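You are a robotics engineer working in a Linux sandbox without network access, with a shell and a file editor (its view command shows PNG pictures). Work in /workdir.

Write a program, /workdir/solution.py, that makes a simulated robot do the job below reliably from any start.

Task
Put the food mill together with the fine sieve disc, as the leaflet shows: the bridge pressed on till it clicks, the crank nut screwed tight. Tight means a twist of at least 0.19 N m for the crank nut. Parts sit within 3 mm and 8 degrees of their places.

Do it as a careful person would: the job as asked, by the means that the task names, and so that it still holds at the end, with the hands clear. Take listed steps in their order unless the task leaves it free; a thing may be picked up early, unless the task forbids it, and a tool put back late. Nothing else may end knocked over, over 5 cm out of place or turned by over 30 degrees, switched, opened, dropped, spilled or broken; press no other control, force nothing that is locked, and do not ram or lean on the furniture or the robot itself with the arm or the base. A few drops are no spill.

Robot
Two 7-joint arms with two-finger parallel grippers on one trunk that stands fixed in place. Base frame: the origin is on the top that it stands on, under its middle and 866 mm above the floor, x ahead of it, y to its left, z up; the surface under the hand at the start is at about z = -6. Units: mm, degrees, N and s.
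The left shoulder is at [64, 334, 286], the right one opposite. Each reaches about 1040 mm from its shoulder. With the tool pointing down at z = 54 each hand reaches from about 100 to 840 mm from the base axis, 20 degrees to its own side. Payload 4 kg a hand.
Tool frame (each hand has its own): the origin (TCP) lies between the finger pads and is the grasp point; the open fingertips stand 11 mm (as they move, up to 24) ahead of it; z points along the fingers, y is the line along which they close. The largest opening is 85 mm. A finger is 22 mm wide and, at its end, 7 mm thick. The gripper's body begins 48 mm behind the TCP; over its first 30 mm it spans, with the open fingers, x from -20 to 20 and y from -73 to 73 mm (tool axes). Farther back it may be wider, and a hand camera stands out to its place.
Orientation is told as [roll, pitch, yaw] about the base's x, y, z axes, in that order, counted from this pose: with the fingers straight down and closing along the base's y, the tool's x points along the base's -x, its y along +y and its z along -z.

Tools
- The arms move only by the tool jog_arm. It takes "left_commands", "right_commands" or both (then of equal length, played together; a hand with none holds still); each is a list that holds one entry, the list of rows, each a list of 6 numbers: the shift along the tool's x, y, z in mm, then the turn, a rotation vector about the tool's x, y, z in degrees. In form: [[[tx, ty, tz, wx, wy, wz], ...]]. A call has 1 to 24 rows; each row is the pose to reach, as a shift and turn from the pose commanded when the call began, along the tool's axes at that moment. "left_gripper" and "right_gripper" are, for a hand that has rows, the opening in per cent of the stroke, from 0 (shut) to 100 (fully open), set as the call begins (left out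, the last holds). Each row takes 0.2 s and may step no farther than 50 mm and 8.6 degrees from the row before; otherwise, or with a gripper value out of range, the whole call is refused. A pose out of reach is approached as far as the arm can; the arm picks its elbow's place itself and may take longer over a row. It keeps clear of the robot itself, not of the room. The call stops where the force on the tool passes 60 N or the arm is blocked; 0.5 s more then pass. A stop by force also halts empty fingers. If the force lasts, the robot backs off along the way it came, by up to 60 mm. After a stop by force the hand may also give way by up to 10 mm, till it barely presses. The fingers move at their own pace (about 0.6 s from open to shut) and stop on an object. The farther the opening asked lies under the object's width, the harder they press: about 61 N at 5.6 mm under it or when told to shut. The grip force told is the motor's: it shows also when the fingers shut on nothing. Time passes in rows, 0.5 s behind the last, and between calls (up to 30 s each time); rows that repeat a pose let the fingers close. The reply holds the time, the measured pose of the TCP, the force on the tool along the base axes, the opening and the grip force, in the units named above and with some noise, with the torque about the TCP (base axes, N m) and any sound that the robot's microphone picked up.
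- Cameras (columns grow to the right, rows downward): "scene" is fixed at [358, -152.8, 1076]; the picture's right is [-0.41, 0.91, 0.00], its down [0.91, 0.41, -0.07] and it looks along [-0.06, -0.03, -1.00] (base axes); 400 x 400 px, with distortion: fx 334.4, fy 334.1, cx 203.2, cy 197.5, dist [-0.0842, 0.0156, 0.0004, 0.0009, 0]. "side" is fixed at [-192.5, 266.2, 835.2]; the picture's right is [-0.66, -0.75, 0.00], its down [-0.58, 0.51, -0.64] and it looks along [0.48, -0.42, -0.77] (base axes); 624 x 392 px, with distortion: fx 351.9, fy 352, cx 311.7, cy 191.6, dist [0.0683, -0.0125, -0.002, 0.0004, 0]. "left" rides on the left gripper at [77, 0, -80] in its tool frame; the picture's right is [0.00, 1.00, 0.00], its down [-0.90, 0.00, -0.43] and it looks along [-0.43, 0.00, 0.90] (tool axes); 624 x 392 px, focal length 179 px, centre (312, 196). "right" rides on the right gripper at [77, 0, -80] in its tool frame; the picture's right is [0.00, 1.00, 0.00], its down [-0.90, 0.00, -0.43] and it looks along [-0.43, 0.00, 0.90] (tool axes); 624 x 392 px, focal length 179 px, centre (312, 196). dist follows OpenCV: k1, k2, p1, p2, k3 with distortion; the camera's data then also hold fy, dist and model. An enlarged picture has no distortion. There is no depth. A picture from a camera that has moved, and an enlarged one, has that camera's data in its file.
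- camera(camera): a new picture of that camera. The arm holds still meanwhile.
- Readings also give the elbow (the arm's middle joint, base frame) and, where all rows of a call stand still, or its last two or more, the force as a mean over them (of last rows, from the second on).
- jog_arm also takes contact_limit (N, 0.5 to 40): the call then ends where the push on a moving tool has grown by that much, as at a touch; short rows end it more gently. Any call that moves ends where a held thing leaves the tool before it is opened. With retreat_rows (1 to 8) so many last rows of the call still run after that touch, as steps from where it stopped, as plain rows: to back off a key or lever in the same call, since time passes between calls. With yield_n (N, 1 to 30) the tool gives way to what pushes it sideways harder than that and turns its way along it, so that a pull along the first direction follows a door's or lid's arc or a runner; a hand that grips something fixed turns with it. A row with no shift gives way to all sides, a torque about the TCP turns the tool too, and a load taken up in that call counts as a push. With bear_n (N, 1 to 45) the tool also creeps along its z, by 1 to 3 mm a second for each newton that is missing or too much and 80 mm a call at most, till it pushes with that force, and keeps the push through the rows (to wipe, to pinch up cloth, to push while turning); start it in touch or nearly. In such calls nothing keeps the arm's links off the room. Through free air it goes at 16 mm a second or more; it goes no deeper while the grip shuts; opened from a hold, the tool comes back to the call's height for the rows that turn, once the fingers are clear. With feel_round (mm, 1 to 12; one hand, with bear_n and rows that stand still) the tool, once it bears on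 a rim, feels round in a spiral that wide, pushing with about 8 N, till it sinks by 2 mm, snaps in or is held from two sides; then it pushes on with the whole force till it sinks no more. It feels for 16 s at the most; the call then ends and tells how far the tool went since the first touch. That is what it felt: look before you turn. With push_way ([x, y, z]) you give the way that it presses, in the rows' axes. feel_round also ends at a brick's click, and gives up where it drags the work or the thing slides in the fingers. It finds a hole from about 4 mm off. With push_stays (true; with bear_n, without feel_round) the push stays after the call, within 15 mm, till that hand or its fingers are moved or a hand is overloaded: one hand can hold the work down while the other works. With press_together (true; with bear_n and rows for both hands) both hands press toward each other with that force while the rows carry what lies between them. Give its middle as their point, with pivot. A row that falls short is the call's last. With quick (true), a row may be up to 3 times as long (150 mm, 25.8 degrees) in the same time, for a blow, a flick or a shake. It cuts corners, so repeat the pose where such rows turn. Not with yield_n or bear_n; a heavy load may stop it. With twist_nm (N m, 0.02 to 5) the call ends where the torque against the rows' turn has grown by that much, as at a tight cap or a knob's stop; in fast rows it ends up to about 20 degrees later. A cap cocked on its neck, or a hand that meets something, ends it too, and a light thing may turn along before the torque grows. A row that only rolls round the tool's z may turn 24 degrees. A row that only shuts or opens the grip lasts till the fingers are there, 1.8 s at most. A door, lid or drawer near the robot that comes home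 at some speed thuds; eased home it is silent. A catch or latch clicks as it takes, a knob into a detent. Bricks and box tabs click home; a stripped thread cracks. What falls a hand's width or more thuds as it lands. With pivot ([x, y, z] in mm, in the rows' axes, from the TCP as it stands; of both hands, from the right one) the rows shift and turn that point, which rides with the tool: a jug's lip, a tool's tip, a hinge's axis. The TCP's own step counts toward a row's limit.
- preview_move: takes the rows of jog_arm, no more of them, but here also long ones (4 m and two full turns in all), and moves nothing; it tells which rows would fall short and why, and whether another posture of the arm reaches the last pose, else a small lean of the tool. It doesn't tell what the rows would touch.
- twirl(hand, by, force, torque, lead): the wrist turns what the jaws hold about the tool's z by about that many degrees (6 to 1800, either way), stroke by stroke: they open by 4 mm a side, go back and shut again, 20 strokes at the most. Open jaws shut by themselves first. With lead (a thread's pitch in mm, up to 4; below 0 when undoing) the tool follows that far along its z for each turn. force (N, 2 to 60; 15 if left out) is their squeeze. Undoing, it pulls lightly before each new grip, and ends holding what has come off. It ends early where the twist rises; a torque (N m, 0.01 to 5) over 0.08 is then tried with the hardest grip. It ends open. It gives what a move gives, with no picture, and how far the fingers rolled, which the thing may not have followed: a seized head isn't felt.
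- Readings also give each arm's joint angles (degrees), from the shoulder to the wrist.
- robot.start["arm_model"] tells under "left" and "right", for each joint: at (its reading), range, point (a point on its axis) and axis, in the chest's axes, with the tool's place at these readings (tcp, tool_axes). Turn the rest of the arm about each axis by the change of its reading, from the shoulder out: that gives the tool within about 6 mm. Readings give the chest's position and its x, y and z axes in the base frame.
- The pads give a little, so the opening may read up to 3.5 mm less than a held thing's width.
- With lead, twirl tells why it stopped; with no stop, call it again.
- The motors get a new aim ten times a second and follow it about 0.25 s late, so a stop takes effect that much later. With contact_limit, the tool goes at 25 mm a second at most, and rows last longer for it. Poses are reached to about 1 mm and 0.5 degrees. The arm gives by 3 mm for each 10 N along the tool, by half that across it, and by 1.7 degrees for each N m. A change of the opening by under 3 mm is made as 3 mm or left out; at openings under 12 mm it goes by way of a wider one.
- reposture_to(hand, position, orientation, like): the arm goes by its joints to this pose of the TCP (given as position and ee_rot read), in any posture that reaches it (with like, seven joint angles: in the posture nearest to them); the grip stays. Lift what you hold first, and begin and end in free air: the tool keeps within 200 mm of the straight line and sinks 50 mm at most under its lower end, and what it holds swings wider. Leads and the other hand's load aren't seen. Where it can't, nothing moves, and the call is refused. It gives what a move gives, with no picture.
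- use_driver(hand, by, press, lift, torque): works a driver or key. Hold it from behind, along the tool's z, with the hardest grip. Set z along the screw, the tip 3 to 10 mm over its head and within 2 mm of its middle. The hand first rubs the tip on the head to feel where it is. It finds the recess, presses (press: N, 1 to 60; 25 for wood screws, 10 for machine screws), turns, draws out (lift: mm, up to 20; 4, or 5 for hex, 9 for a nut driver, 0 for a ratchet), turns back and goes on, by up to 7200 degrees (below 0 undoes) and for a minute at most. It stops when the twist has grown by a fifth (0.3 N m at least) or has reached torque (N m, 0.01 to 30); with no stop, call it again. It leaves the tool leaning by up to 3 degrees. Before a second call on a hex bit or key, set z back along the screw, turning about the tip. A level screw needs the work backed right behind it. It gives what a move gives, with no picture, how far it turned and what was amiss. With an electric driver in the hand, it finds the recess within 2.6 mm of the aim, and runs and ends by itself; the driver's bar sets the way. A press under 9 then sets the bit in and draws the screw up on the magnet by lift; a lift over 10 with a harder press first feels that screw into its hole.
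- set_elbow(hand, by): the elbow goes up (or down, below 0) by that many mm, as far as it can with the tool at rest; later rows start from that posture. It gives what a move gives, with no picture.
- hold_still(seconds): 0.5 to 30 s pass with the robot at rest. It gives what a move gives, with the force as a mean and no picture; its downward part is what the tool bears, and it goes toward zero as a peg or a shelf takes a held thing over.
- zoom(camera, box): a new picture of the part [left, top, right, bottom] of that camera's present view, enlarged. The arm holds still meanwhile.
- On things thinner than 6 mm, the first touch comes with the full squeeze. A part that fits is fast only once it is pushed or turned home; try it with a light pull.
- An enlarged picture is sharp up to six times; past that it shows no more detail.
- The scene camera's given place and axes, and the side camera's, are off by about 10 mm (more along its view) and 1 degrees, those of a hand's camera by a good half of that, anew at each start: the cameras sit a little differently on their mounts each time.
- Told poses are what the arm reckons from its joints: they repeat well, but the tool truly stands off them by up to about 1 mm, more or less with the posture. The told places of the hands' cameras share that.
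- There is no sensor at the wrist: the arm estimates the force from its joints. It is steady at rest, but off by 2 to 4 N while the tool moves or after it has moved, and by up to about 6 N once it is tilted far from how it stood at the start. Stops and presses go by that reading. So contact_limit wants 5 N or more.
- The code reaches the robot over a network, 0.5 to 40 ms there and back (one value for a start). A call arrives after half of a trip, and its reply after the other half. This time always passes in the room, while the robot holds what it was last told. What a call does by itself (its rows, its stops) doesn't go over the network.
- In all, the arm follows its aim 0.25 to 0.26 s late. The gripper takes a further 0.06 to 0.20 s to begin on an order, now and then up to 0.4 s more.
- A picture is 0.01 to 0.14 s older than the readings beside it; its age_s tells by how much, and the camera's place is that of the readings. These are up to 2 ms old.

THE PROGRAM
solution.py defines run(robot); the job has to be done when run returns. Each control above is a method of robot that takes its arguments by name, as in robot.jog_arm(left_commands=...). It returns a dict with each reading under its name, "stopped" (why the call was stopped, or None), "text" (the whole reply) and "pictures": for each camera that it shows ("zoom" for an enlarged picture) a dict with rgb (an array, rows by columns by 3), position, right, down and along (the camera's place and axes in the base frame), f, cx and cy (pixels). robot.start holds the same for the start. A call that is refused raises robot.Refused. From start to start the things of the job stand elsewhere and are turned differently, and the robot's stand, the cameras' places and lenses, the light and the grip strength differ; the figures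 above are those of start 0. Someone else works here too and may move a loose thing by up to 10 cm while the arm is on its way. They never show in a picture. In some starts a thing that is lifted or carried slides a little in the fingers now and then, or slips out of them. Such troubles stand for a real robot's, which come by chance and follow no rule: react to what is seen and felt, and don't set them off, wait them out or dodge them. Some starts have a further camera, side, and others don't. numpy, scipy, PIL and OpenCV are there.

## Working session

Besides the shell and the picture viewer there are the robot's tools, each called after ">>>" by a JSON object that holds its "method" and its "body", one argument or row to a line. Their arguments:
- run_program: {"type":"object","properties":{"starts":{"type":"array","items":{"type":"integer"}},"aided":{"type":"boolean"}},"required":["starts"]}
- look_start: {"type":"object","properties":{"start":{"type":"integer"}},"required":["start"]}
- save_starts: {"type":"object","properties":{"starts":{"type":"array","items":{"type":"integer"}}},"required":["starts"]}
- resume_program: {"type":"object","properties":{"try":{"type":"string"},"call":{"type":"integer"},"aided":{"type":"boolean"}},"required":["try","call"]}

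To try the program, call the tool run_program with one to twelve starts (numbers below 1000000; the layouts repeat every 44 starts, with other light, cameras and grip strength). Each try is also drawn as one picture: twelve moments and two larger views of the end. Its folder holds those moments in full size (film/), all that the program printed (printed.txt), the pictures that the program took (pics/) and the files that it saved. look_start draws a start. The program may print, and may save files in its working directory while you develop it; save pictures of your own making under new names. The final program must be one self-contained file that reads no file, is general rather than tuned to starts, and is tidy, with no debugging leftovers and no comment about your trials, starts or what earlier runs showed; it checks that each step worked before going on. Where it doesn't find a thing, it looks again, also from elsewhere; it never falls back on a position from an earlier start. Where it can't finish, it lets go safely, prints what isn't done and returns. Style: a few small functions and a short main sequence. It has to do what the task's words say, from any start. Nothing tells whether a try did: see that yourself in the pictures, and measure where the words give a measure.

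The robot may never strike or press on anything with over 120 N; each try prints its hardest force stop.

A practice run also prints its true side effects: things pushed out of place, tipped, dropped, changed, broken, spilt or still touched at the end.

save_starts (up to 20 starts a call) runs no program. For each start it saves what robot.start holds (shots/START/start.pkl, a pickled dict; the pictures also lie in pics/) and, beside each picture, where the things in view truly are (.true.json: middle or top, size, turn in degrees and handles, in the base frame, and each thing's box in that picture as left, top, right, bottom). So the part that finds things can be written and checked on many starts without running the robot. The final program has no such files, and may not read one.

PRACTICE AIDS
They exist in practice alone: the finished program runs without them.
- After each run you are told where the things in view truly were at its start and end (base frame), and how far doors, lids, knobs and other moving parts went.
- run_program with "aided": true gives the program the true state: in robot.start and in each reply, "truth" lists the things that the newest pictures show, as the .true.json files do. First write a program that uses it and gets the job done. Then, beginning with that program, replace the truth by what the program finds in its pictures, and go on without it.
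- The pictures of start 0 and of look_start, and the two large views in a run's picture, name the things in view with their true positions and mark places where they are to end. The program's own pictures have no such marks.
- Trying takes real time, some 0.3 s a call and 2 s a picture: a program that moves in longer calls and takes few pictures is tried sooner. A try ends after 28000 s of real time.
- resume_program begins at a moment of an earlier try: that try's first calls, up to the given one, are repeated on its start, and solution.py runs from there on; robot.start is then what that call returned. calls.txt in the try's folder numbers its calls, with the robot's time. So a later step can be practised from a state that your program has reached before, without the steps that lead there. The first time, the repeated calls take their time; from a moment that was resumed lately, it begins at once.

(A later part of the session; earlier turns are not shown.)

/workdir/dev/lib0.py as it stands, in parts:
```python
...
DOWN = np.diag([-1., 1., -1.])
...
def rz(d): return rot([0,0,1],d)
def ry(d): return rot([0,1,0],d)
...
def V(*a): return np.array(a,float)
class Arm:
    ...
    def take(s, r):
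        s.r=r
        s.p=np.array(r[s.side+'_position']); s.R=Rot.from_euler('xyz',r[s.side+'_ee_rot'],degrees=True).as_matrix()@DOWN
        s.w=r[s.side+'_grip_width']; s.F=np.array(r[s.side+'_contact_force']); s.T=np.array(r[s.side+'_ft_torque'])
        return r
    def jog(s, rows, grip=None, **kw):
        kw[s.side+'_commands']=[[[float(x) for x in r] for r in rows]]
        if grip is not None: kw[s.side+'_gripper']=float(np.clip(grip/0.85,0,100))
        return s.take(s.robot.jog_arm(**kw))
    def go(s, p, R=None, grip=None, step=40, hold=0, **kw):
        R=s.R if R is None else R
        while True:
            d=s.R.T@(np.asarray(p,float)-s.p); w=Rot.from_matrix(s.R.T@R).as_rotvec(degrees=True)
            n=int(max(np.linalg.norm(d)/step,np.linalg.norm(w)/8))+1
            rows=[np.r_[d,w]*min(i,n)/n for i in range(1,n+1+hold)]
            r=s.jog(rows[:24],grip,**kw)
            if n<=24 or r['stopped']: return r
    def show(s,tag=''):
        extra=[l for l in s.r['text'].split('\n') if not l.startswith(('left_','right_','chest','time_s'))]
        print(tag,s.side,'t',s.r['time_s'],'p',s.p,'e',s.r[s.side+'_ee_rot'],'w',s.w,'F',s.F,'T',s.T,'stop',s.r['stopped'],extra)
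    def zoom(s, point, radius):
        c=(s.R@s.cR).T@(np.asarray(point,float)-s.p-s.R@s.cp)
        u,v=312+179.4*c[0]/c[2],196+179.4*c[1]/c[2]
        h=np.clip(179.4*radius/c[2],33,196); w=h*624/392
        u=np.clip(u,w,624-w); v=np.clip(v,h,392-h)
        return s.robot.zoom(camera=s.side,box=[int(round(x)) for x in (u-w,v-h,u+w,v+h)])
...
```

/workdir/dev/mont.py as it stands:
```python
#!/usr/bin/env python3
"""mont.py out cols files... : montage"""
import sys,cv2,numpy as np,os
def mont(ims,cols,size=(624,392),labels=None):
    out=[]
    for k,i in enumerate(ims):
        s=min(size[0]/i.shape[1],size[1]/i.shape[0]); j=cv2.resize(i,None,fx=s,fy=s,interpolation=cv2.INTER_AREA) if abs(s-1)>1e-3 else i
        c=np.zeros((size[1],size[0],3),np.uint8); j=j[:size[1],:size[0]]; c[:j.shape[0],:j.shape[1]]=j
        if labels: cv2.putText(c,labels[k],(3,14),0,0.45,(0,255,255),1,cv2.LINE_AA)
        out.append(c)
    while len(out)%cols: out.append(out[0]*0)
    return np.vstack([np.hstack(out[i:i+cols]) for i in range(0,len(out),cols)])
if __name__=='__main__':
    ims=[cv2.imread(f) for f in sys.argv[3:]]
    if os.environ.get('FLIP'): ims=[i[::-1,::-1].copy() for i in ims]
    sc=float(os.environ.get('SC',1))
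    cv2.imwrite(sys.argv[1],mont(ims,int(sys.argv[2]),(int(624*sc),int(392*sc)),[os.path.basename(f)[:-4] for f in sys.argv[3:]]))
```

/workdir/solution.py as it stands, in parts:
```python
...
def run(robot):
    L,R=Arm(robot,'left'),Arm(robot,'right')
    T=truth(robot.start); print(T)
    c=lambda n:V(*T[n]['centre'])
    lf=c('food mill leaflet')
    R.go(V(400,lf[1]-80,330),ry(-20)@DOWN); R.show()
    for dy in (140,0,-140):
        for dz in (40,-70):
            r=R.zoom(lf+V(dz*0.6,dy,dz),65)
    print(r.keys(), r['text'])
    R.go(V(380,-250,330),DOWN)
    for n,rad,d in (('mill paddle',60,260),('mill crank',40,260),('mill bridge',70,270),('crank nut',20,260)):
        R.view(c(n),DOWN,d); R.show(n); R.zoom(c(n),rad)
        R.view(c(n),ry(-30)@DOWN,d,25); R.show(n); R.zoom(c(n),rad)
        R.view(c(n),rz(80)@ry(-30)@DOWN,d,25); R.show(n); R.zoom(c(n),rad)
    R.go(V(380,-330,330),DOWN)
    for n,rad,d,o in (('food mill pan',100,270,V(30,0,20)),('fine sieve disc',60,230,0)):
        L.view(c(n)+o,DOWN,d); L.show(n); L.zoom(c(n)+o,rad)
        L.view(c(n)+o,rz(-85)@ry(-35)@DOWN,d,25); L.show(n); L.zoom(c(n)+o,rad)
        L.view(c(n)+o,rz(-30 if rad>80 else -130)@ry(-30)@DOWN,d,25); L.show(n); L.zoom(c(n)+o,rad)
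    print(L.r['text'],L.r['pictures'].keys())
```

View /workdir/tmp/a.png

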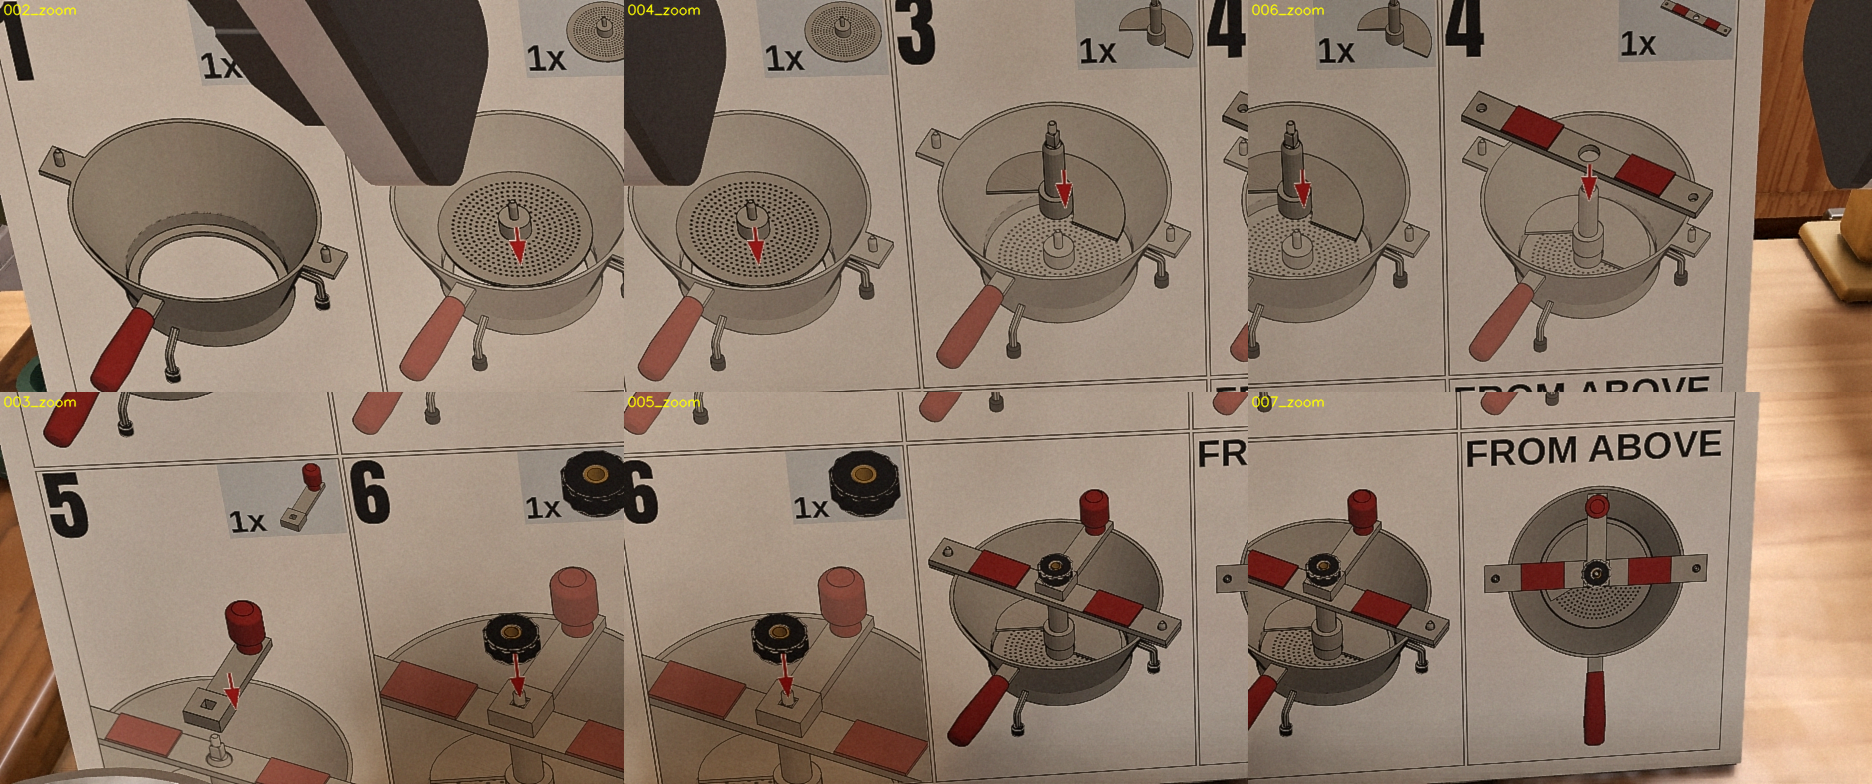

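View /workdir/tmp/b.png

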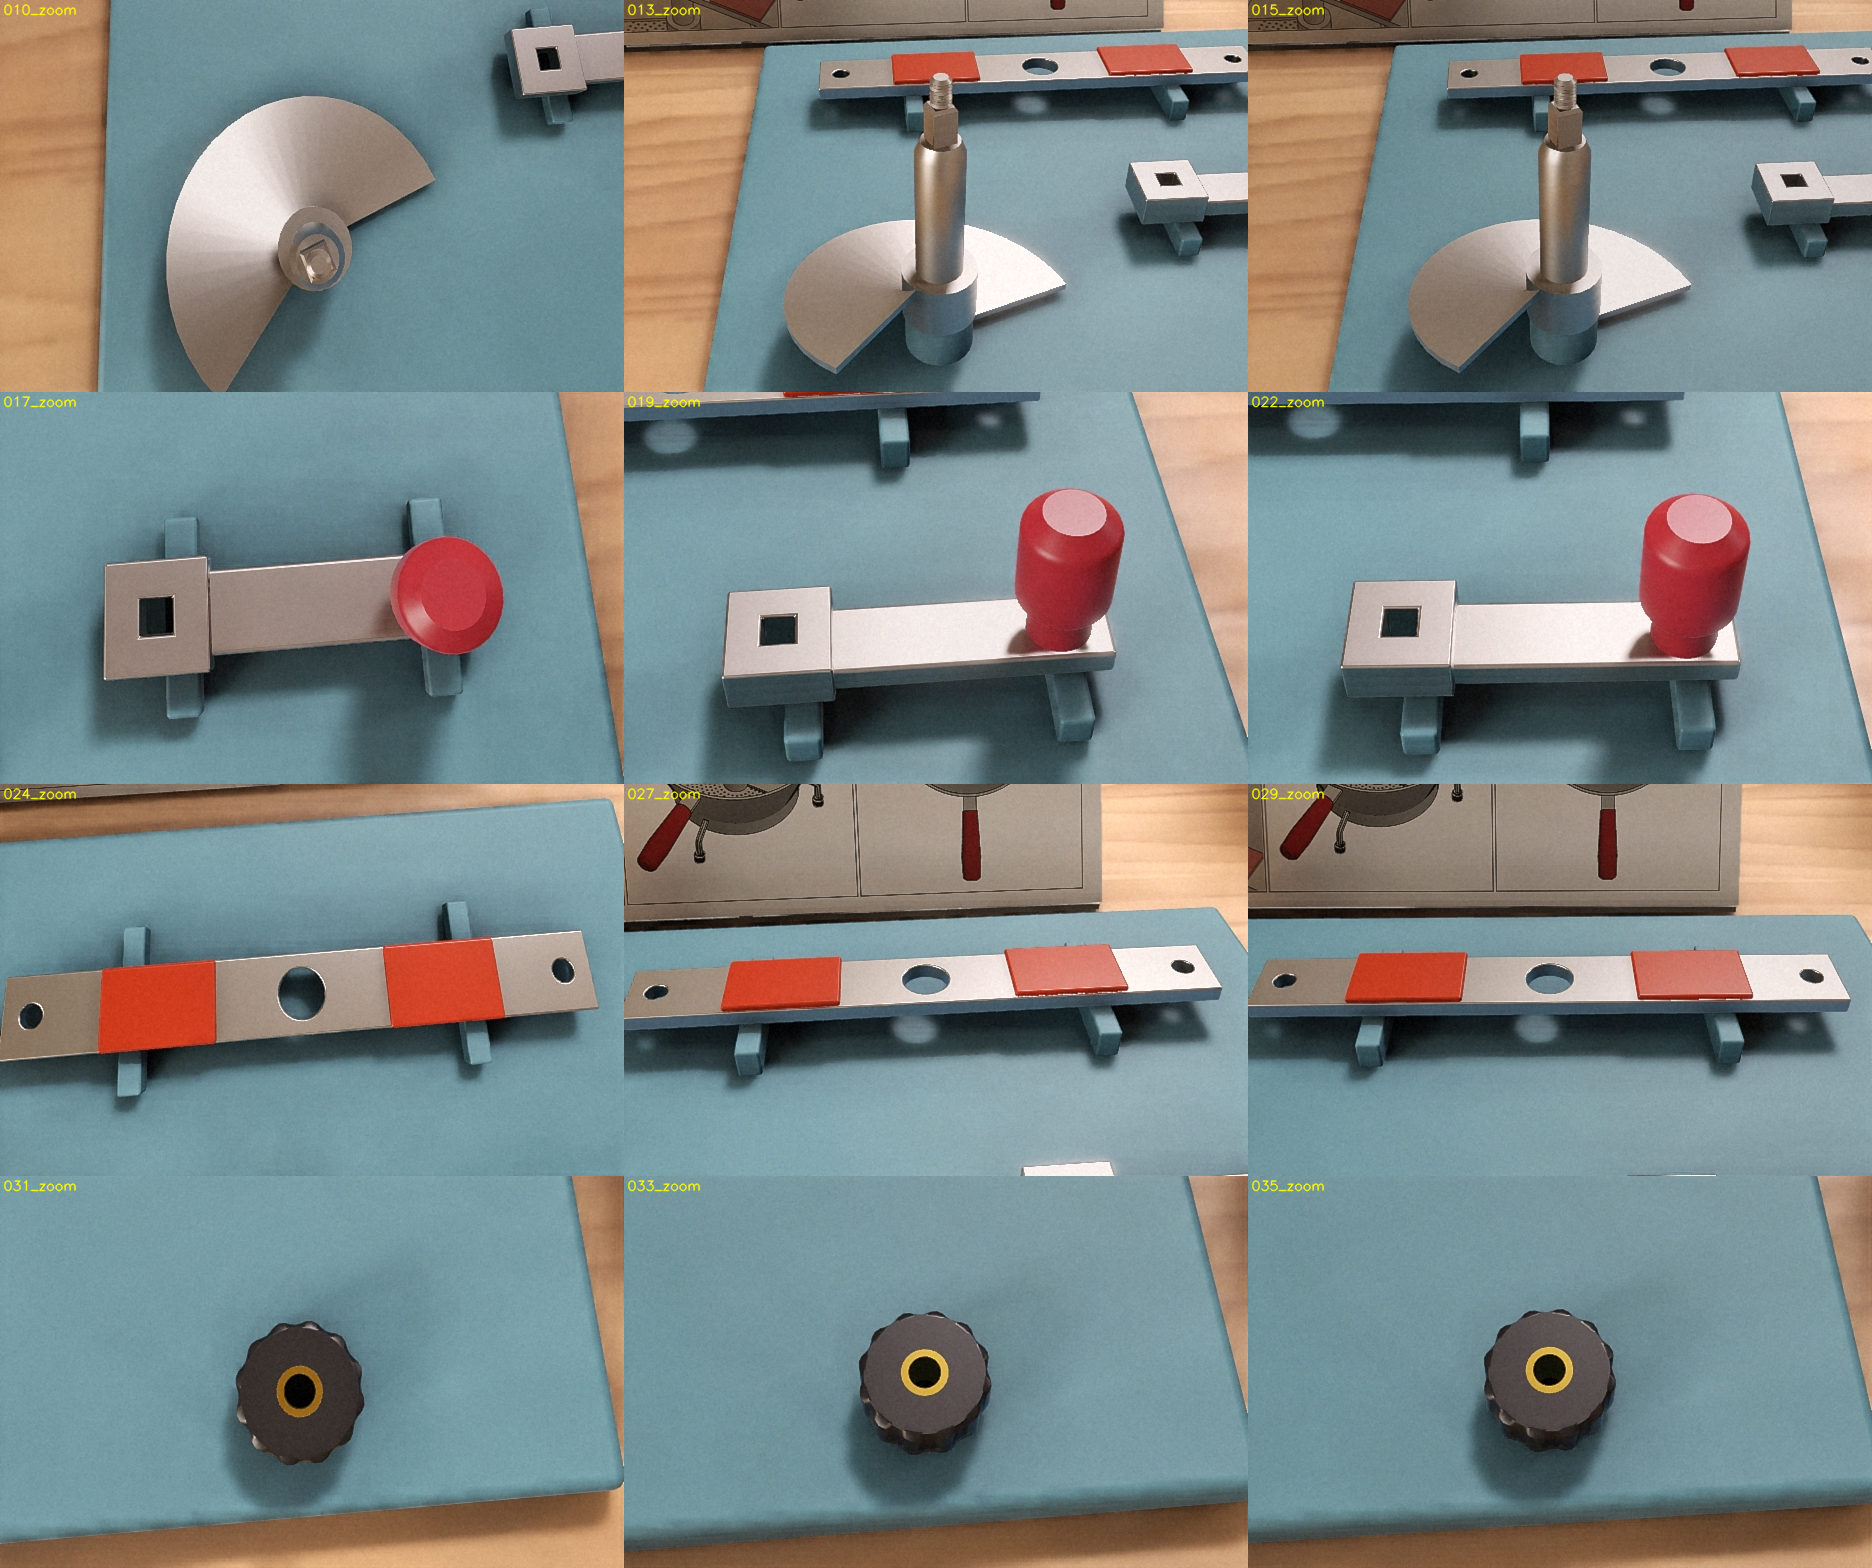

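View /workdir/tmp/c.png

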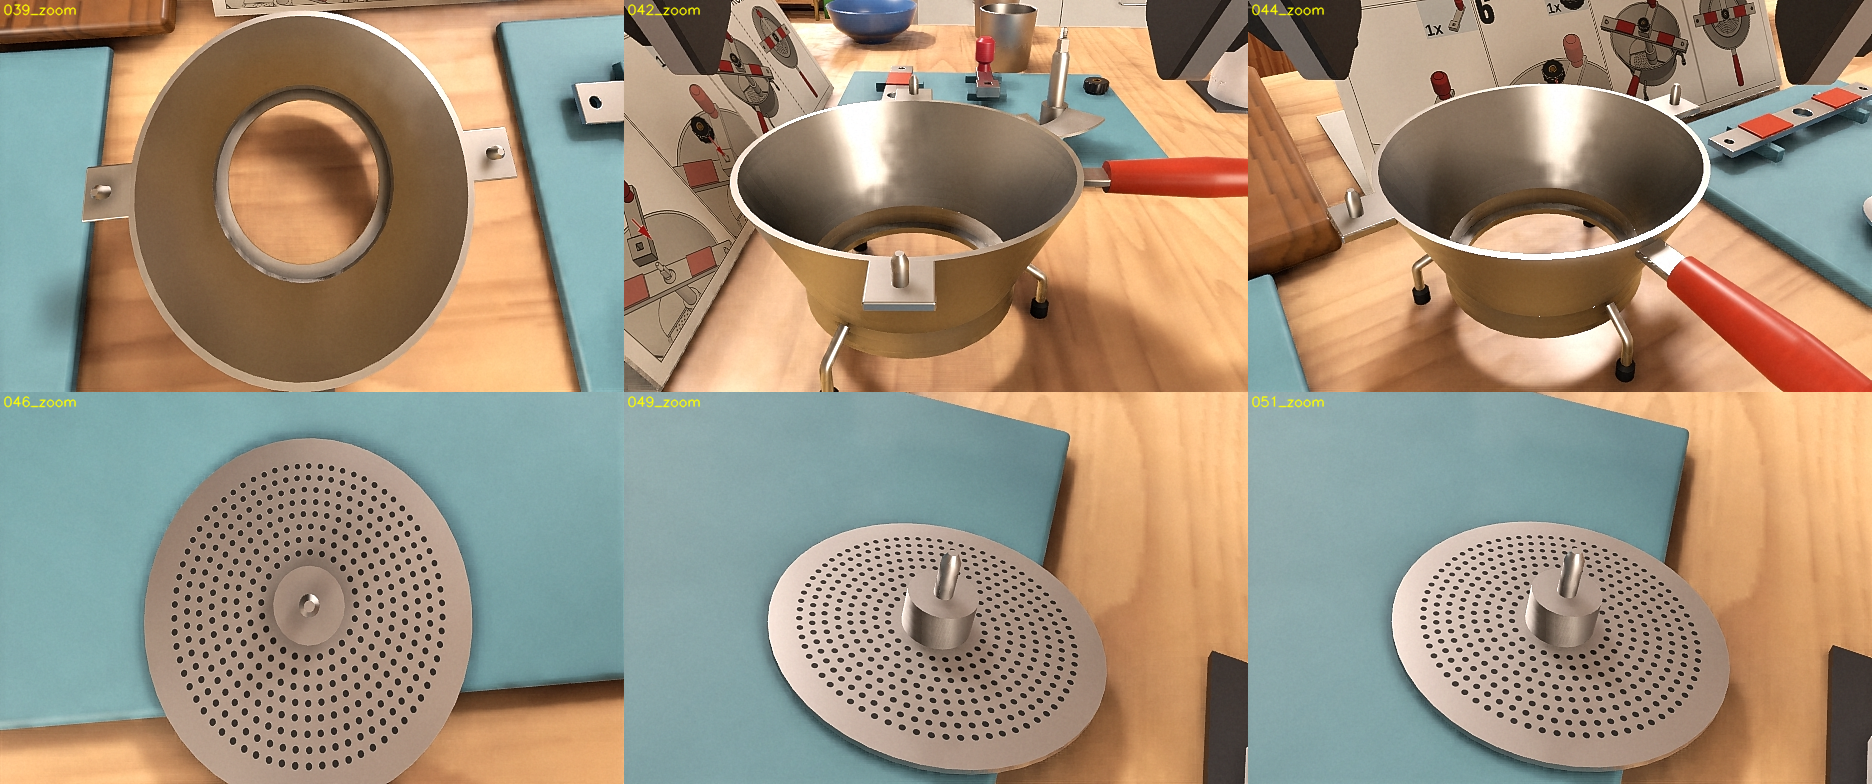

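```bash
cd /workdir; cat > dev/kin.py <<'E'
import pickle,numpy as np
from scipy.spatial.transform import Rotation as Rot
np.set_printoptions(precision=2,suppress=True,linewidth=160)
def fk(m,q):
    R=np.eye(3);t=np.zeros(3);pts=[];axs=[]
    for p,a,q0,qi in zip(m['point'],m['axis'],m['at'],q):
        p=np.array(p);a=np.array(a)
        pts.append(R@p+t);axs.append(R@a)
        Q=Rot.from_rotvec(a*(qi-q0),degrees=True).as_matrix()
        t=t+R@(p-Q@p);R=R@Q
    off=np.array([0,0,286.])
    return R@np.array(m['tcp'])+t+off,R@np.array(m['tool_axes']).T,np.array(pts)+off,np.array(axs)
if __name__=='__main__':
    for s in range(0,44,3):
        st=pickle.load(open(f'shots/{s}/start.pkl','rb'))
        print(s,np.round(st['left_joint angles']),np.round(st['right_joint angles']),st['left_ee_rot'],st['pictures']['scene']['position'],st['pictures']['side']['position'])
    for h in ('left','right'):
        p,R,pts,ax=fk(st['arm_model'][h],np.zeros(7)); print(h,p,'\n',R,'\n',np.c_[pts,ax])
E
python3 dev/kin.py; python3 - <<'E'
import pickle,numpy as np,cv2
ims=[]
for s in (13,39,41,27,21,40,42,37):
    st=pickle.load(open(f'/workdir/shots/{s}/start.pkl','rb'));p=st['pictures']['scene']
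    X,Y=np.meshgrid(np.arange(700,-100,-2.5),np.arange(600,-600,-2.5),indexing='ij')
    P=np.stack([X,Y,X*0],-1).reshape(-1,3)-p['position']
    C=P@np.array([p['right'],p['down'],p['along']]).T
    K=np.array([[p['f'],0,p['cx']],[0,p['fy'],p['cy']],[0,0,1]])
    uv=cv2.projectPoints(C,np.zeros(3),np.zeros(3),K,p['dist'])[0].reshape(*X.shape,2).astype('f4')
    im=cv2.remap(p['rgb'],uv[...,0],uv[...,1],cv2.INTER_CUBIC)[...,::-1].copy()
    for x in range(0,700,100):
        for y in range(-500,600,100): cv2.circle(im,(int((600-y)/2.5),int((700-x)/2.5)),3 if x==y==0 else 1,(0,255,0),-1)
    cv2.putText(im,str(s),(3,14),0,0.5,(0,255,255),1);ims.append(im)
cv2.imwrite('/workdir/tmp/m.png',np.vstack([np.hstack(ims[:4]),np.hstack(ims[4:])]))
E
```

```text
0 [ 45.  38.   1.  36.  -0. 106. 135.] [  44.   17.   80.   86.  -17.   90. -145.] [-0.1, -0.1, -0.1] [ 358.  -152.8 1076. ] [-192.5  266.2  835.2]
3 [ -2.  10. -23.  99.   4.  72. 158.] [ 23.  12. -19.  84.   4.  85. 138.] [0.1, 0.0, 0.0] [  95.   175.9 1023.3] [ 632.1 -501.6  617.3]
6 [ 43.  35.   1.  41.  -0. 104. 137.] [  28.   17.   64.   94.  -15.   79. -142.] [-0.1, -0.1, 0.0] [  86.7   42.2 1036.9] [ -88.5 -768.5 1165.1]
9 [ -9.  11. -33.  95.   6.  76. 155.] [  7.  24. -35.  83.  14.  77. 138.] [0.0, 0.1, -0.2] [ 188.8  122.9 1039.3] [-174.  -416.8  643.2]
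12 [-35.  33. -77.  81.  32.  91. 141.] [ -0.  17. -34.  84.  10.  82. 146.] [0.0, 0.0, 0.0] [ 169.8   43.5 1054.1] [150.3 801.5 675.8]
15 [ 13.   3. -19.  91.   1.  86. 148.] [ 12.   6. -24.  85.   2.  90. 144.] [-0.1, 0.1, -0.1] [-108.2 -146.9 1286.2] [ 579.6 -330.5  870.6]
18 [ -1.  19. -38.  81.  12.  84. 142.] [-45.  32. -83.  87.  32.  88. 143.] [0.0, 0.0, 0.0] [  60.7 -159.5  978.6] [-527.6 -504.6 1448.4]
21 [ -4.  19. -42.  84.  13.  82. 142.] [-32.  21. -72.  86.  20.  88. 140.] [0.1, 0.1, 0.0] [  71.2 -113.5  981.6] [-463.5 -650.  1396.2]
24 [  6.  20. -33.  80.  11.  82. 142.] [125. -38.  67.  98.  35.  98. 122.] [0.0, 0.0, 0.0] [  71.3   75.  1054.9] [195.6 832.1 645.6]
27 [ 46.  35.   4.  46.  -2.  99. 138.] [  37.    8.   60.   99.   -8.   77. -155.] [0.0, 0.0, 0.0] [ 129.7 -150.2 1030.8] [ -94.8 -851.  1072.2]
30 [-17.  16. -53.  80.  13.  89. 145.] [-12.  13. -41.  88.   9.  82. 150.] [-0.1, -0.1, 0.1] [  44.3  132.9 1028.7] [ 193.8 -642.6  636.3]
33 [136. -33.  93.  83.  33.  94. 141.] [-21.  22. -61.  91.  20.  78. 137.] [0.0, -0.1, 0.1] [ 346.2  241.1 1059.2] [  28.9 -328.9  907.8]
36 [ 22.  36. -18.  52.  11.  94. 144.] [113. -31.  68. 101.  28.  92. 133.] [0.0, 0.0, 0.0] [ 126.7 -103.7 1009.1] [-168.7  418.3 1135.3]
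39 [ -4.  16. -38.  81.  10.  87. 146.] [-22.  17. -57.  87.  14.  84. 144.] [0.0, 0.1, 0.0] [ 190.7  -32.6 1053.2] [-367.2 -490.8 1097.4]
42 [ 40.  31.  -1.  47.   0. 102. 140.] [  29.   20.   60.   93.  -18.   78. -146.] [0.0, 0.0, 0.0] [ 120.2   -6.1 1017.3] [-474.6  432.7 1463.3]
left [  59.96  328.65 1330.61] 
 [[-1. -0.  0.]
 [ 0. -1.  0.]
 [ 0.  0.  1.]] 
 [[  60.    330.    157.7     0.      0.     -1.  ]
 [  60.05  335.39  286.     -0.      1.      0.  ]
 [  59.97  341.76  496.35    0.     -0.      1.  ]
 [  60.03  335.41  706.74    0.      1.     -0.  ]
 [  60.04  329.02  915.2     0.      0.      1.  ]
 [  59.97  328.86 1021.11   -0.      1.     -0.  ]
 [  59.96  328.67 1188.61    0.      0.      1.  ]]
right [  60.23 -328.67 1330.64] 
 [[-1.  0.  0.]
 [-0. -1. -0.]
 [ 0. -0.  1.]] 
 [[  60.   -330.    157.7     0.      0.      1.  ]
 [  59.99 -335.37  286.      0.      1.      0.  ]
 [  60.01 -341.81  496.43   -0.      0.     -1.  ]
 [  60.02 -335.44  706.83    0.      1.     -0.  ]
 [  60.06 -329.07  915.22   -0.     -0.     -1.  ]
 [  60.11 -328.86 1021.14   -0.      1.      0.  ]
 [  60.17 -328.68 1188.54   -0.      0.     -1.  ]]
```

View /workdir/tmp/m.png

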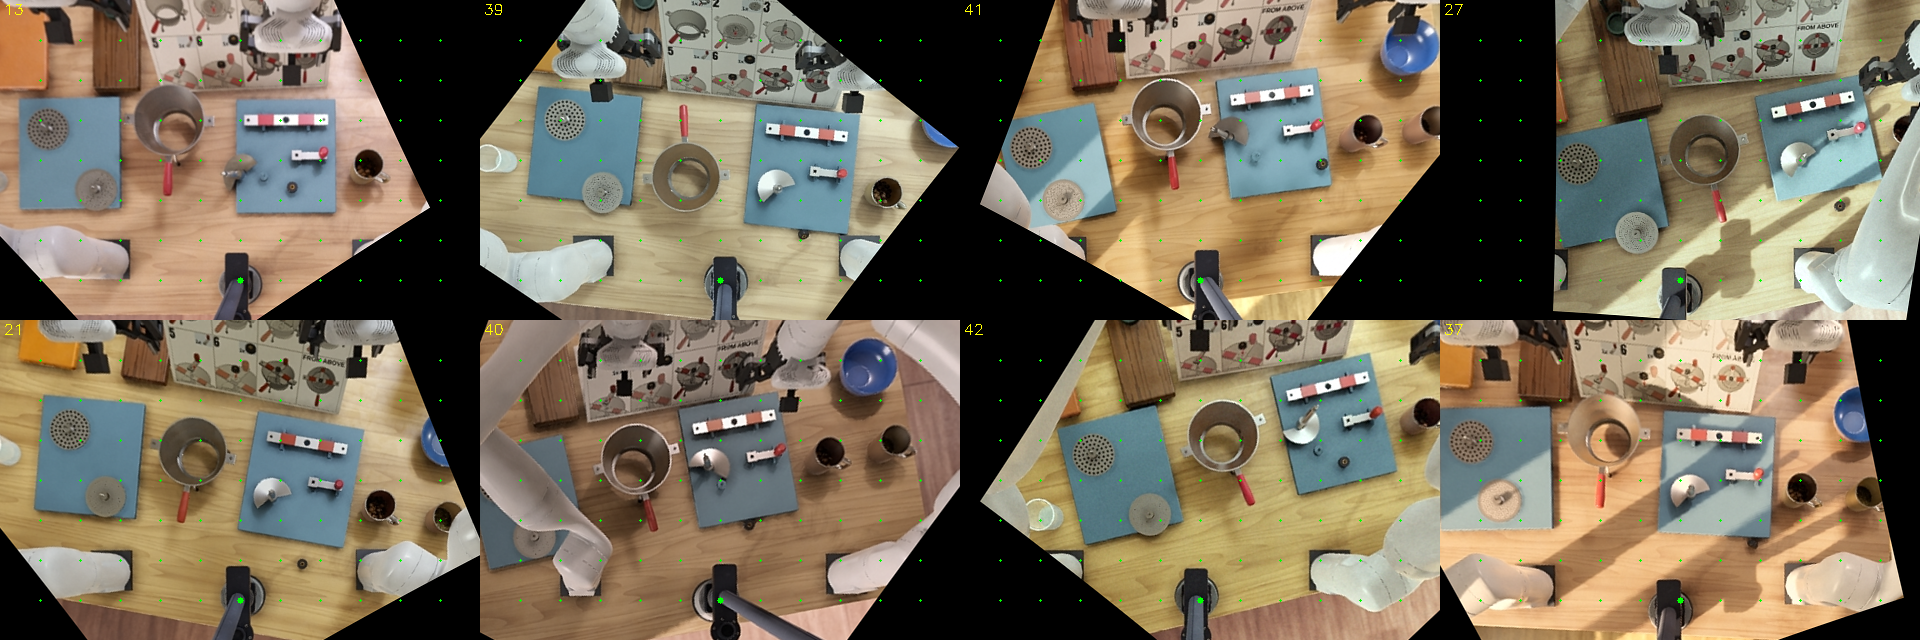

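```bash
cd /workdir; cat >> dev/lib0.py <<'E'
SIGNS={'left':V(-1,1,1,1,1,1,1),'right':V(1,1,-1,1,-1,1,-1)}
LIM=V(175,126,175,145,175,117,175)
def unit(v): return v/np.linalg.norm(v,axis=-1,keepdims=True)
def postures(side,p,R):
    sh=V(60,330 if side=='left' else -330,286); wr=p-309.5*R[:,2]
    d=np.linalg.norm(wr-sh); a,b=420.8,314.4
    if not 250<d<725: return None
    u=(wr-sh)/d; n=unit(np.cross([0,0,1],u)); up=np.cross(u,n)
    k=(a*a-b*b+d*d)/2/d; sw=np.radians(np.arange(-80,81,4))[:,None]
    el=sh+k*u+np.sqrt(a*a-k*k)*(np.cos(sw)*up+np.sin(sw)*n)
    z1,z2=unit(el-sh),unit(wr-el); y=unit(np.cross(z1,z2))
    U=np.stack([np.cross(y,z1),y,z1],-1);F=np.stack([np.cross(y,z2),y,z2],-1)
    q=np.c_[Rot.from_matrix(U).as_euler('ZYZ',degrees=True),np.degrees(np.arccos((z1*z2).sum(1))),Rot.from_matrix(F.transpose(0,2,1)@R@rz(180)).as_euler('ZYZ',degrees=True)]*SIGNS[side]
    return q,el,np.degrees(sw[:,0])
def repost(A,p,R,sw0=0):
    q,el,sw=postures(A.side,p,R)
    m=(LIM-abs(q))[:,[0,1,2,4,5,6]].min(1)
    i=np.argmin(abs(sw-sw0)+3*np.maximum(0,25-m))
    e=Rot.from_matrix(R@DOWN).as_euler('xyz',degrees=True)
    t=A.r['time_s']
    try: A.take(A.robot.reposture_to(hand=A.side,position=[float(x) for x in p],orientation=[float(x) for x in e],like=[float(x) for x in q[i]]))
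    except A.robot.Refused as x: print('refused',x)
    print('repost',A.side,p,e.round(),'want',q[i].round(),'got',np.round(A.r[A.side+'_joint angles']),A.p,A.r[A.side+'_ee_rot'],'t',A.r['time_s'],A.r['stopped'])
E
cat dev/lib0.py > solution.py; cat >> solution.py <<'E'
def run(robot):
    L,R=Arm(robot,'left'),Arm(robot,'right')
    J=lambda A,t:print(t,A.p,A.r[A.side+'_ee_rot'],np.round(A.r[A.side+'_joint angles']),np.round(A.r[A.side+'_elbow']),A.r['time_s'],A.w,A.F)
    repost(R,V(340,-220,220),rz(-90)@DOWN)
    for w in (85,40,20,0):
        R.jog([[0]*6]*3,w); J(R,'grip')
        robot.zoom(camera='right',box=[187,215,437,372])
        if w==85: robot.zoom(camera='right',box=[165,220,269,285])
        else: robot.zoom(camera='right',box=[252,215,372,290])
    R.go(V(340,-220,130),grip=40); J(R,'down')
    for i in range(3): R.jog([[0]*6]*20); J(R,'still')
    for i in range(3): R.go(V(340,-220,130),rz(-90)@DOWN); J(R,'corr')
    for d in (0.2,0.2,0.2,-0.2,-0.2,-0.2,0.5,0.5,-0.5,-0.5,1,-1): R.jog([[d,0,0,0,0,0]]); J(R,'small %s'%d)
    R.go(V(340,-220,160));J(R,'up')
    repost(L,V(340,20,200),rz(-90)@ry(-45)@DOWN)
    L.zoom(V(340,-220,250),110)
    R.go(R.p,rz(-180)@DOWN);J(R,'yaw')
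    L.zoom(V(340,-220,250),110)
    R.go(R.p,rz(-90)@DOWN);J(R,'yaw')
    R.go(R.p,rz(0)@DOWN);J(R,'yaw')
    R.go(R.p,rz(-90)@DOWN);J(R,'yaw')
    repost(L,V(280,150,220),rz(-150)@ry(-40)@DOWN)
    robot.camera(camera='left')
    repost(L,V(280,-20,220),rz(-180)@ry(-40)@DOWN)
    robot.camera(camera='left')
    repost(L,V(198,328,150),ry(24)@rz(180)@DOWN)
    L.go(V(198,328,70));J(L,'disc');L.show()
    L.go(V(198,328,170));J(L,'disc')
    repost(L,V(400,56,200),rz(140)@ry(-24)@DOWN)
    repost(L,V(400,400,200),rz(140)@DOWN)
    repost(R,V(198,328,170),rz(-90)@DOWN)
    R.go(V(198,328,70));J(R,'disc');R.show()
    R.go(V(150,100,70));J(R,'disc');R.show()
    R.go(V(100,100,70));J(R,'disc');R.show()
    print(robot.preview_move(right_commands=[[[0,0,-100,0,0,0],[0,100,-100,0,0,0],[0,100,-100,0,0,200]]]))
    print(robot.hold_still(seconds=1).keys())
E
```

```text
(no output)
```

>>> {"method": "run_program", "body": {
  "starts": [34]
}}

```text
start 34: the program ran to its end; ended at 83 s after 55 calls; force stops 0; side effects: none; picture: runs/006_start34/film.png
truly, at the start (base frame, mm): food mill pan middle [354.0, 51.0, 51.0], turned -84.0 degrees; fine sieve disc middle [198.0, 328.0, 24.0], turned -121.0 degrees; mill paddle middle [311.0, -166.0, 59.0], turned -66.0 degrees; mill crank middle [361.0, -285.0, 39.0], turned -86.0 degrees; mill bridge middle [449.0, -218.0, 24.0], turned -86.0 degrees; crank nut middle [240.0, -297.0, 16.0], turned -176.0 degrees; nutcracker lever middle [674.0, 227.0, 220.0], turned to -0.0 degrees (shut 0.0, open 62.0); food mill leaflet middle [614.0, -81.0, 130.0], turned -86.0 degrees; food mill right board middle [361.0, -224.0, 18.0], turned -86.0 degrees; hazelnut cup middle [329.0, -434.0, 35.0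], turned -116.0 degrees; nut mill crank middle [744.0, -178.0, 94.0], turned to 0.0 degrees (shut 0.0, open 360.0); muesli bowl middle [536.0, -545.0, 23.0], turned 94.0 degrees; food mill left board middle [321.0, 318.0, 3.0], turned -86.0 degrees
truly, at the end (base frame, mm): food mill pan middle [355.0, 49.0, 51.0], turned -85.0 degrees; fine sieve disc middle [198.0, 328.0, 24.0], turned -121.0 degrees; mill paddle middle [311.0, -166.0, 59.0], turned -66.0 degrees; mill crank middle [361.0, -285.0, 39.0], turned -86.0 degrees; mill bridge middle [449.0, -218.0, 24.0], turned -86.0 degrees; crank nut middle [240.0, -297.0, 16.0], turned -176.0 degrees; coarse sieve disc middle [380.0, 379.0, 24.0], turned -86.0 degrees; food mill left board middle [321.0, 318.0, 3.0], turned -86.0 degrees; juice glass middle [247.0, 506.0, 43.0], turned 94.0 degrees; citrus press lever middle [658.0, 477.0, 332.0], turned to -0.0 degrees (shut 0.0, open 65.0); citrus press middle [618.0, 474.0, 95.0], turned -86.0 degrees; nutcracker lever middle [674.0, 227.0, 220.0], turned to -0.0 degrees (shut 0.0, open 62.0); nutcracker middle [640.0, 225.0, 37.0], turned -86.0 degrees; salad spinner crank middle [651.0, 597.0, 28.0], turned to -0.0 degrees (shut 0.0, open 360.0); raclette pan middle [343.0, 715.0, 8.0], turned 4.0 degrees; raclette pan middle [246.0, 708.0, 8.0], turned 4.0 degrees
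truly, parts that move: nutcracker lever turns from 0 (shut) to 62 (open) degrees: -0 at the start, -0 to -0 on the way, -0 at the end; nut mill crank turns from 0 (shut) to 360 (open) degrees: 0 at the start, 0 to 0 on the way, 0 at the end; citrus press lever turns from 0 (shut) to 65 (open) degrees: -0 at the start, -0 to -0 on the way, -0 at the end; salad spinner crank turns from 0 (shut) to 360 (open) degrees: -0 at the start, -0 to -0 on the way, -0 at the end
[198.2 328.  149.5] [0.2, -24.1, -179.9] t 66.3 None
disc [197.4 328.2  70.4] [0.1, -24.3, -179.9] [  0.  28.   0. 140.  -0.  37.   0.] [254. 335. 659.] 67.4 85.1 [ 2.3 -1.6  0.9]
 left t 67.4 p [197.4 328.2  70.4] e [0.1, -24.3, -179.9] w 85.1 F [ 2.3 -1.6  0.9] T [ 0.13  0.26 -0.04] stop None ["left joints allow a turn about the tool's z of: [290.0, -280.0]"]
disc [197.7 328.1 170. ] [0.1, -23.9, -179.9] [  0.  10.   0. 132.  -0.  62.   0.] [129. 335. 701.] 68.5 85.1 [ 0.6 -1.4  0.4]
repost left [400.  56. 200.] [  0. -24. 140.] want [39. 41. -0. 73.  0. 91.  1.] got [38. 41. -2. 72.  2. 91. -0.] [399.8  55.8 199.7] [-0.2, -24.2, 140.0] t 71.9 None
repost left [400. 400. 200.] [  0.   0. 140.] want [-12.  13.   0. 113.  -0.  54.  52.] got [-10.  13.   3. 113.  -1.  54.  53.] [399.5 400.7 199.6] [0.2, -0.1, 140.1] t 75.1 None
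refused it found no way there; nothing moved
repost right [198. 328. 170.] [  0.   0. -90.] want [78. 59.  0. 36. -0. 85. 12.] got [ 21.  12.   0. 125.  -0.  44.  69.] [ 339.8 -219.7  159.9] [-0.2, 0.0, -90.2] t 57.9 None
disc [195.4 327.2  69. ] [-0.3, -0.1, -90.1] [77. 63. -2. 46.  2. 72. 11.] [147.  34. 478.] 78.8 40.1 [ 1.   0.9 -1.5]
 right t 78.8 p [195.4 327.2  69. ] e [-0.3, -0.1, -90.1] w 40.1 F [ 1.   0.9 -1.5] T [-0.2   0.03 -0.06] stop None ["right joints allow a turn about the tool's z of: [200.0, -50.0]"]
disc [150.8  99.2  69.8] [-0.2, 0.1, -90.1] [ 75.  36.  -4. 106.   4.  38.   9.] [130. -94. 627.] 80.7 40.1 [0.4 0.9 0.5]
 right t 80.7 p [150.8  99.2  69.8] e [-0.2, 0.1, -90.1] w 40.1 F [0.4 0.9 0.5] T [-0.09  0.16  0.08] stop None ["right joints allow a turn about the tool's z of: [200.0, -220.0]"]
disc [100.2 101.2  70.4] [-0.1, 0.0, -90.0] [ 82.  35.  -4. 107.   4.  37.   2.] [101. -91. 629.] 81.6 40.1 [ 0.3 -0.4  0.2]
 right t 81.6 p [100.2 101.2  70.4] e [-0.1, 0.0, -90.0] w 40.1 F [ 0.3 -0.4  0.2] T [ 0.09 -0.03 -0.06] stop None ["right joints allow a turn about the tool's z of: [180.0, -230.0]"]
{'stopped': None, 'text': 'every row is in reach', 'every row is in reach': '', 'pictures': {}}
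dict_keys(['stopped', 'text', 'time_s', 'left_position', 'left_ee_rot', 'left_contact_force', 'left_mean force', 'left_ft_torque', 'left_grip_width', 'left_gripper_force', 'left_joint angles', 'left_elbow', 'right_position', 'right_ee_rot', 'right_contact_force', 'right_mean force', 'right_ft_torque', 'right_grip_width', 'right_gripper_force', 'right_joint angles', 'right_elbow', 'chest position', 'chest axes', 'pictures'])
```

```bash
cd /workdir; R=runs/006_start34; head -34 $R/printed.txt | cut -c1-210; P=$R/pics; F=($(ls $P/*.png | grep -v 000_)); dev/mont.py tmp/a.png 3 ${F[@]}
```

```text
repost right [ 340. -220.  220.] [  0.   0. -90.] want [ 21.   5.   0. 118.  -0.  56.  69.] got [ 22.   5.   1. 118.  -0.  56.  69.] [ 340.  -220.   219.3] [0.0, 0.1, -89.9] t 4.5 None
grip [ 340.1 -219.9  219.3] [0.0, 0.1, -89.8] [ 22.   5.   1. 118.  -0.  56.  69.] [  99. -320.  705.] 5.6 85.1 [ 1.1  0.3 -1.1]
grip [ 340.1 -219.9  219.3] [0.0, 0.1, -89.9] [ 22.   5.   1. 118.  -0.  56.  69.] [  99. -320.  705.] 7.3 40.5 [ 1.1  0.  -1.1]
grip [ 340.1 -219.9  219.3] [0.0, 0.1, -89.9] [ 22.   5.   1. 118.  -0.  56.  69.] [  99. -320.  705.] 8.7 20.3 [ 0.9  0.2 -1.3]
grip [ 339.8 -220.1  219.5] [0.0, 0.1, -89.9] [ 22.   5.   1. 118.  -0.  56.  69.] [  99. -320.  705.] 10.0 0.0 [ 1.2 -0.4 -2.4]
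down [ 339.9 -220.4  130.6] [-0.1, 0.1, -89.9] [ 22.  15.   1. 128.  -0.  37.  70.] [ 166. -294.  691.] 11.2 40.1 [ 1.1 -0.9  0.3]
still [ 340.3 -220.1  130.8] [0.0, 0.1, -89.8] [ 22.  15.   1. 128.  -0.  37.  70.] [ 166. -294.  691.] 15.7 40.1 [ 1.2 -0.5  0.1]
still [ 340.3 -220.1  130.8] [0.0, 0.1, -89.8] [ 22.  15.   1. 128.  -0.  37.  70.] [ 166. -294.  691.] 20.2 40.1 [ 1.4 -0.7  0. ]
still [ 340.3 -220.1  130.8] [0.0, 0.1, -89.8] [ 22.  15.   1. 128.  -0.  37.  70.] [ 166. -294.  691.] 24.7 40.1 [ 1.3 -0.8  0.1]
corr [ 340.1 -220.2  129.6] [-0.1, 0.1, -90.3] [ 22.  16.   1. 128.  -0.  37.  69.] [ 167. -293.  691.] 25.4 40.1 [ 1.4 -1.1  0.3]
corr [ 340.2 -220.1  129.7] [0.0, -0.4, -89.8] [ 22.  16.   1. 128.   0.  37.  69.] [ 167. -292.  691.] 26.2 40.1 [ 0.4 -0.8  0.3]
corr [ 340.2 -220.2  130.8] [0.0, 0.1, -89.8] [ 22.  15.   1. 128.  -0.  37.  70.] [ 166. -294.  691.] 26.9 40.1 [ 0.7 -0.3  0.6]
small 0.2 [ 338.9 -219.2  130.5] [0.0, 0.1, -89.8] [ 22.  15.   1. 128.  -0.  37.  69.] [ 165. -294.  692.] 27.6 40.1 [ 1.1 -0.3  0.2]
small 0.2 [ 339.  -219.2  130.5] [0.0, 0.1, -89.8] [ 22.  15.   1. 128.  -0.  37.  69.] [ 165. -294.  692.] 28.3 40.1 [ 1.2 -0.4  0.3]
small 0.2 [ 338.9 -219.2  130.5] [0.0, 0.1, -89.8] [ 22.  15.   1. 128.  -0.  37.  69.] [ 166. -294.  692.] 29.0 40.1 [ 1.  -0.2  0.5]
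small -0.2 [ 339.  -219.2  130.5] [0.0, 0.1, -89.8] [ 22.  15.   1. 128.  -0.  37.  69.] [ 166. -294.  692.] 29.7 40.1 [ 0.9 -0.3  0.3]
small -0.2 [ 339.  -219.2  130.5] [0.0, 0.1, -89.8] [ 22.  15.   1. 128.  -0.  37.  69.] [ 165. -294.  692.] 30.4 40.1 [ 1.1 -0.3  0.5]
small -0.2 [ 339.  -219.2  130.5] [0.0, 0.1, -89.8] [ 22.  15.   1. 128.  -0.  37.  69.] [ 166. -294.  692.] 31.1 40.1 [ 1.1 -0.1  0.4]
small 0.5 [ 339.  -219.2  130.5] [0.0, 0.1, -89.8] [ 22.  15.   1. 128.  -0.  37.  69.] [ 165. -294.  692.] 31.9 40.1 [ 0.9 -0.3  0.2]
small 0.5 [ 338.9 -219.2  130.5] [0.0, 0.1, -89.8] [ 22.  15.   1. 128.  -0.  37.  69.] [ 165. -294.  692.] 32.6 40.1 [ 1.  -0.5  0.3]
small -0.5 [ 339.9 -218.9  130.7] [0.0, 0.1, -89.8] [ 22.  15.   0. 128.  -0.  37.  69.] [ 166. -294.  691.] 33.3 40.1 [0.3 0.3 0.2]
small -0.5 [ 340.  -219.9  130.7] [0.0, 0.1, -89.9] [ 22.  15.   1. 128.  -0.  37.  70.] [ 166. -294.  692.] 34.0 40.1 [0.4 0.8 0. ]
small 1 [ 339.8 -218.8  130.8] [0.0, 0.1, -89.8] [ 22.  15.   0. 128.  -0.  37.  69.] [ 166. -294.  691.] 34.7 40.1 [0.6 0.2 0.3]
small -1 [ 339.9 -219.9  130.6] [-0.1, 0.1, -89.9] [ 22.  15.   0. 128.  -0.  37.  70.] [ 166. -294.  691.] 35.4 40.1 [0.4 1.1 0.1]
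up [ 339.3 -220.1  159.7] [0.1, 0.2, -89.8] [ 21.  12.   0. 125.  -0.  43.  69.] [ 140. -304.  698.] 36.1 40.1 [ 0.6 -0.1 -2.5]
repost left [340.  20. 200.] [ -0. -45. -90.] want [ 18.  18.   0. 130. -75.  44. -46.] got [ 18.  18.   0. 130. -75.  45. -45.] [340.2  20.4 199.4] [0.0, -45.2, -90.0] t 46.1 None
yaw [ 339.3 -220.1  159.5] [-0.1, -0.2, 179.8] [ 34.  12.  15. 125.  -4.  44. -16.] [ 135. -287.  698.] 49.1 40.1 [ 0.1 -0.1 -0.9]
yaw [ 339.6 -219.6  159.6] [0.4, -0.2, -89.9] [ 22.  12.   0. 125.   0.  43.  68.] [ 140. -304.  698.] 52.0 40.1 [ 0.6 -0.1 -0.9]
yaw [ 339.6 -219.7  159.9] [0.1, 0.1, -0.2] [  6.  13. -18. 124.   5.  44. 152.] [ 150. -326.  697.] 55.0 40.1 [-0.4 -0.9  0.6]
yaw [ 339.8 -219.7  159.9] [-0.2, 0.0, -90.2] [ 21.  12.   0. 125.  -0.  44.  69.] [ 142. -304.  698.] 57.9 40.1 [-0.5  0.9 -2.3]
repost left [280. 150. 220.] [   0.  -40. -150.] want [ 12.  24.  -0. 109. -26.  80. -30.] got [ 12.  24.   1. 109. -26.  81. -29.] [280.  149.8 220.3] [-0.1, -39.9, -149.9] t 61.1 None
repost left [280. -20. 220.] [   0.  -40. -180.] want [ 40.  40.   0.  79. -24.  94. -34.] got [ 39.  40.  -1.  79. -24.  94. -35.] [280.3 -20.5 219.3] [0.0, -40.1, 180.0] t 63.2 None
repost left [198. 328. 150.] [  0. -24. 180.] want [  0.  13.  -0. 134.  -0.  57.  -0.] got [  2.  13.   3. 134.  -1.  57.   1.] [198.2 328.  149.5] [0.2, -24.1, -179.9] t 66.3 None
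disc [197.4 328.2  70.4] [0.1, -24.3, -179.9] [  0.  28.   0. 140.  -0.  37.   0.] [254. 335. 659.] 67.4 85.1 [ 2.3 -1.6  0.9]
```

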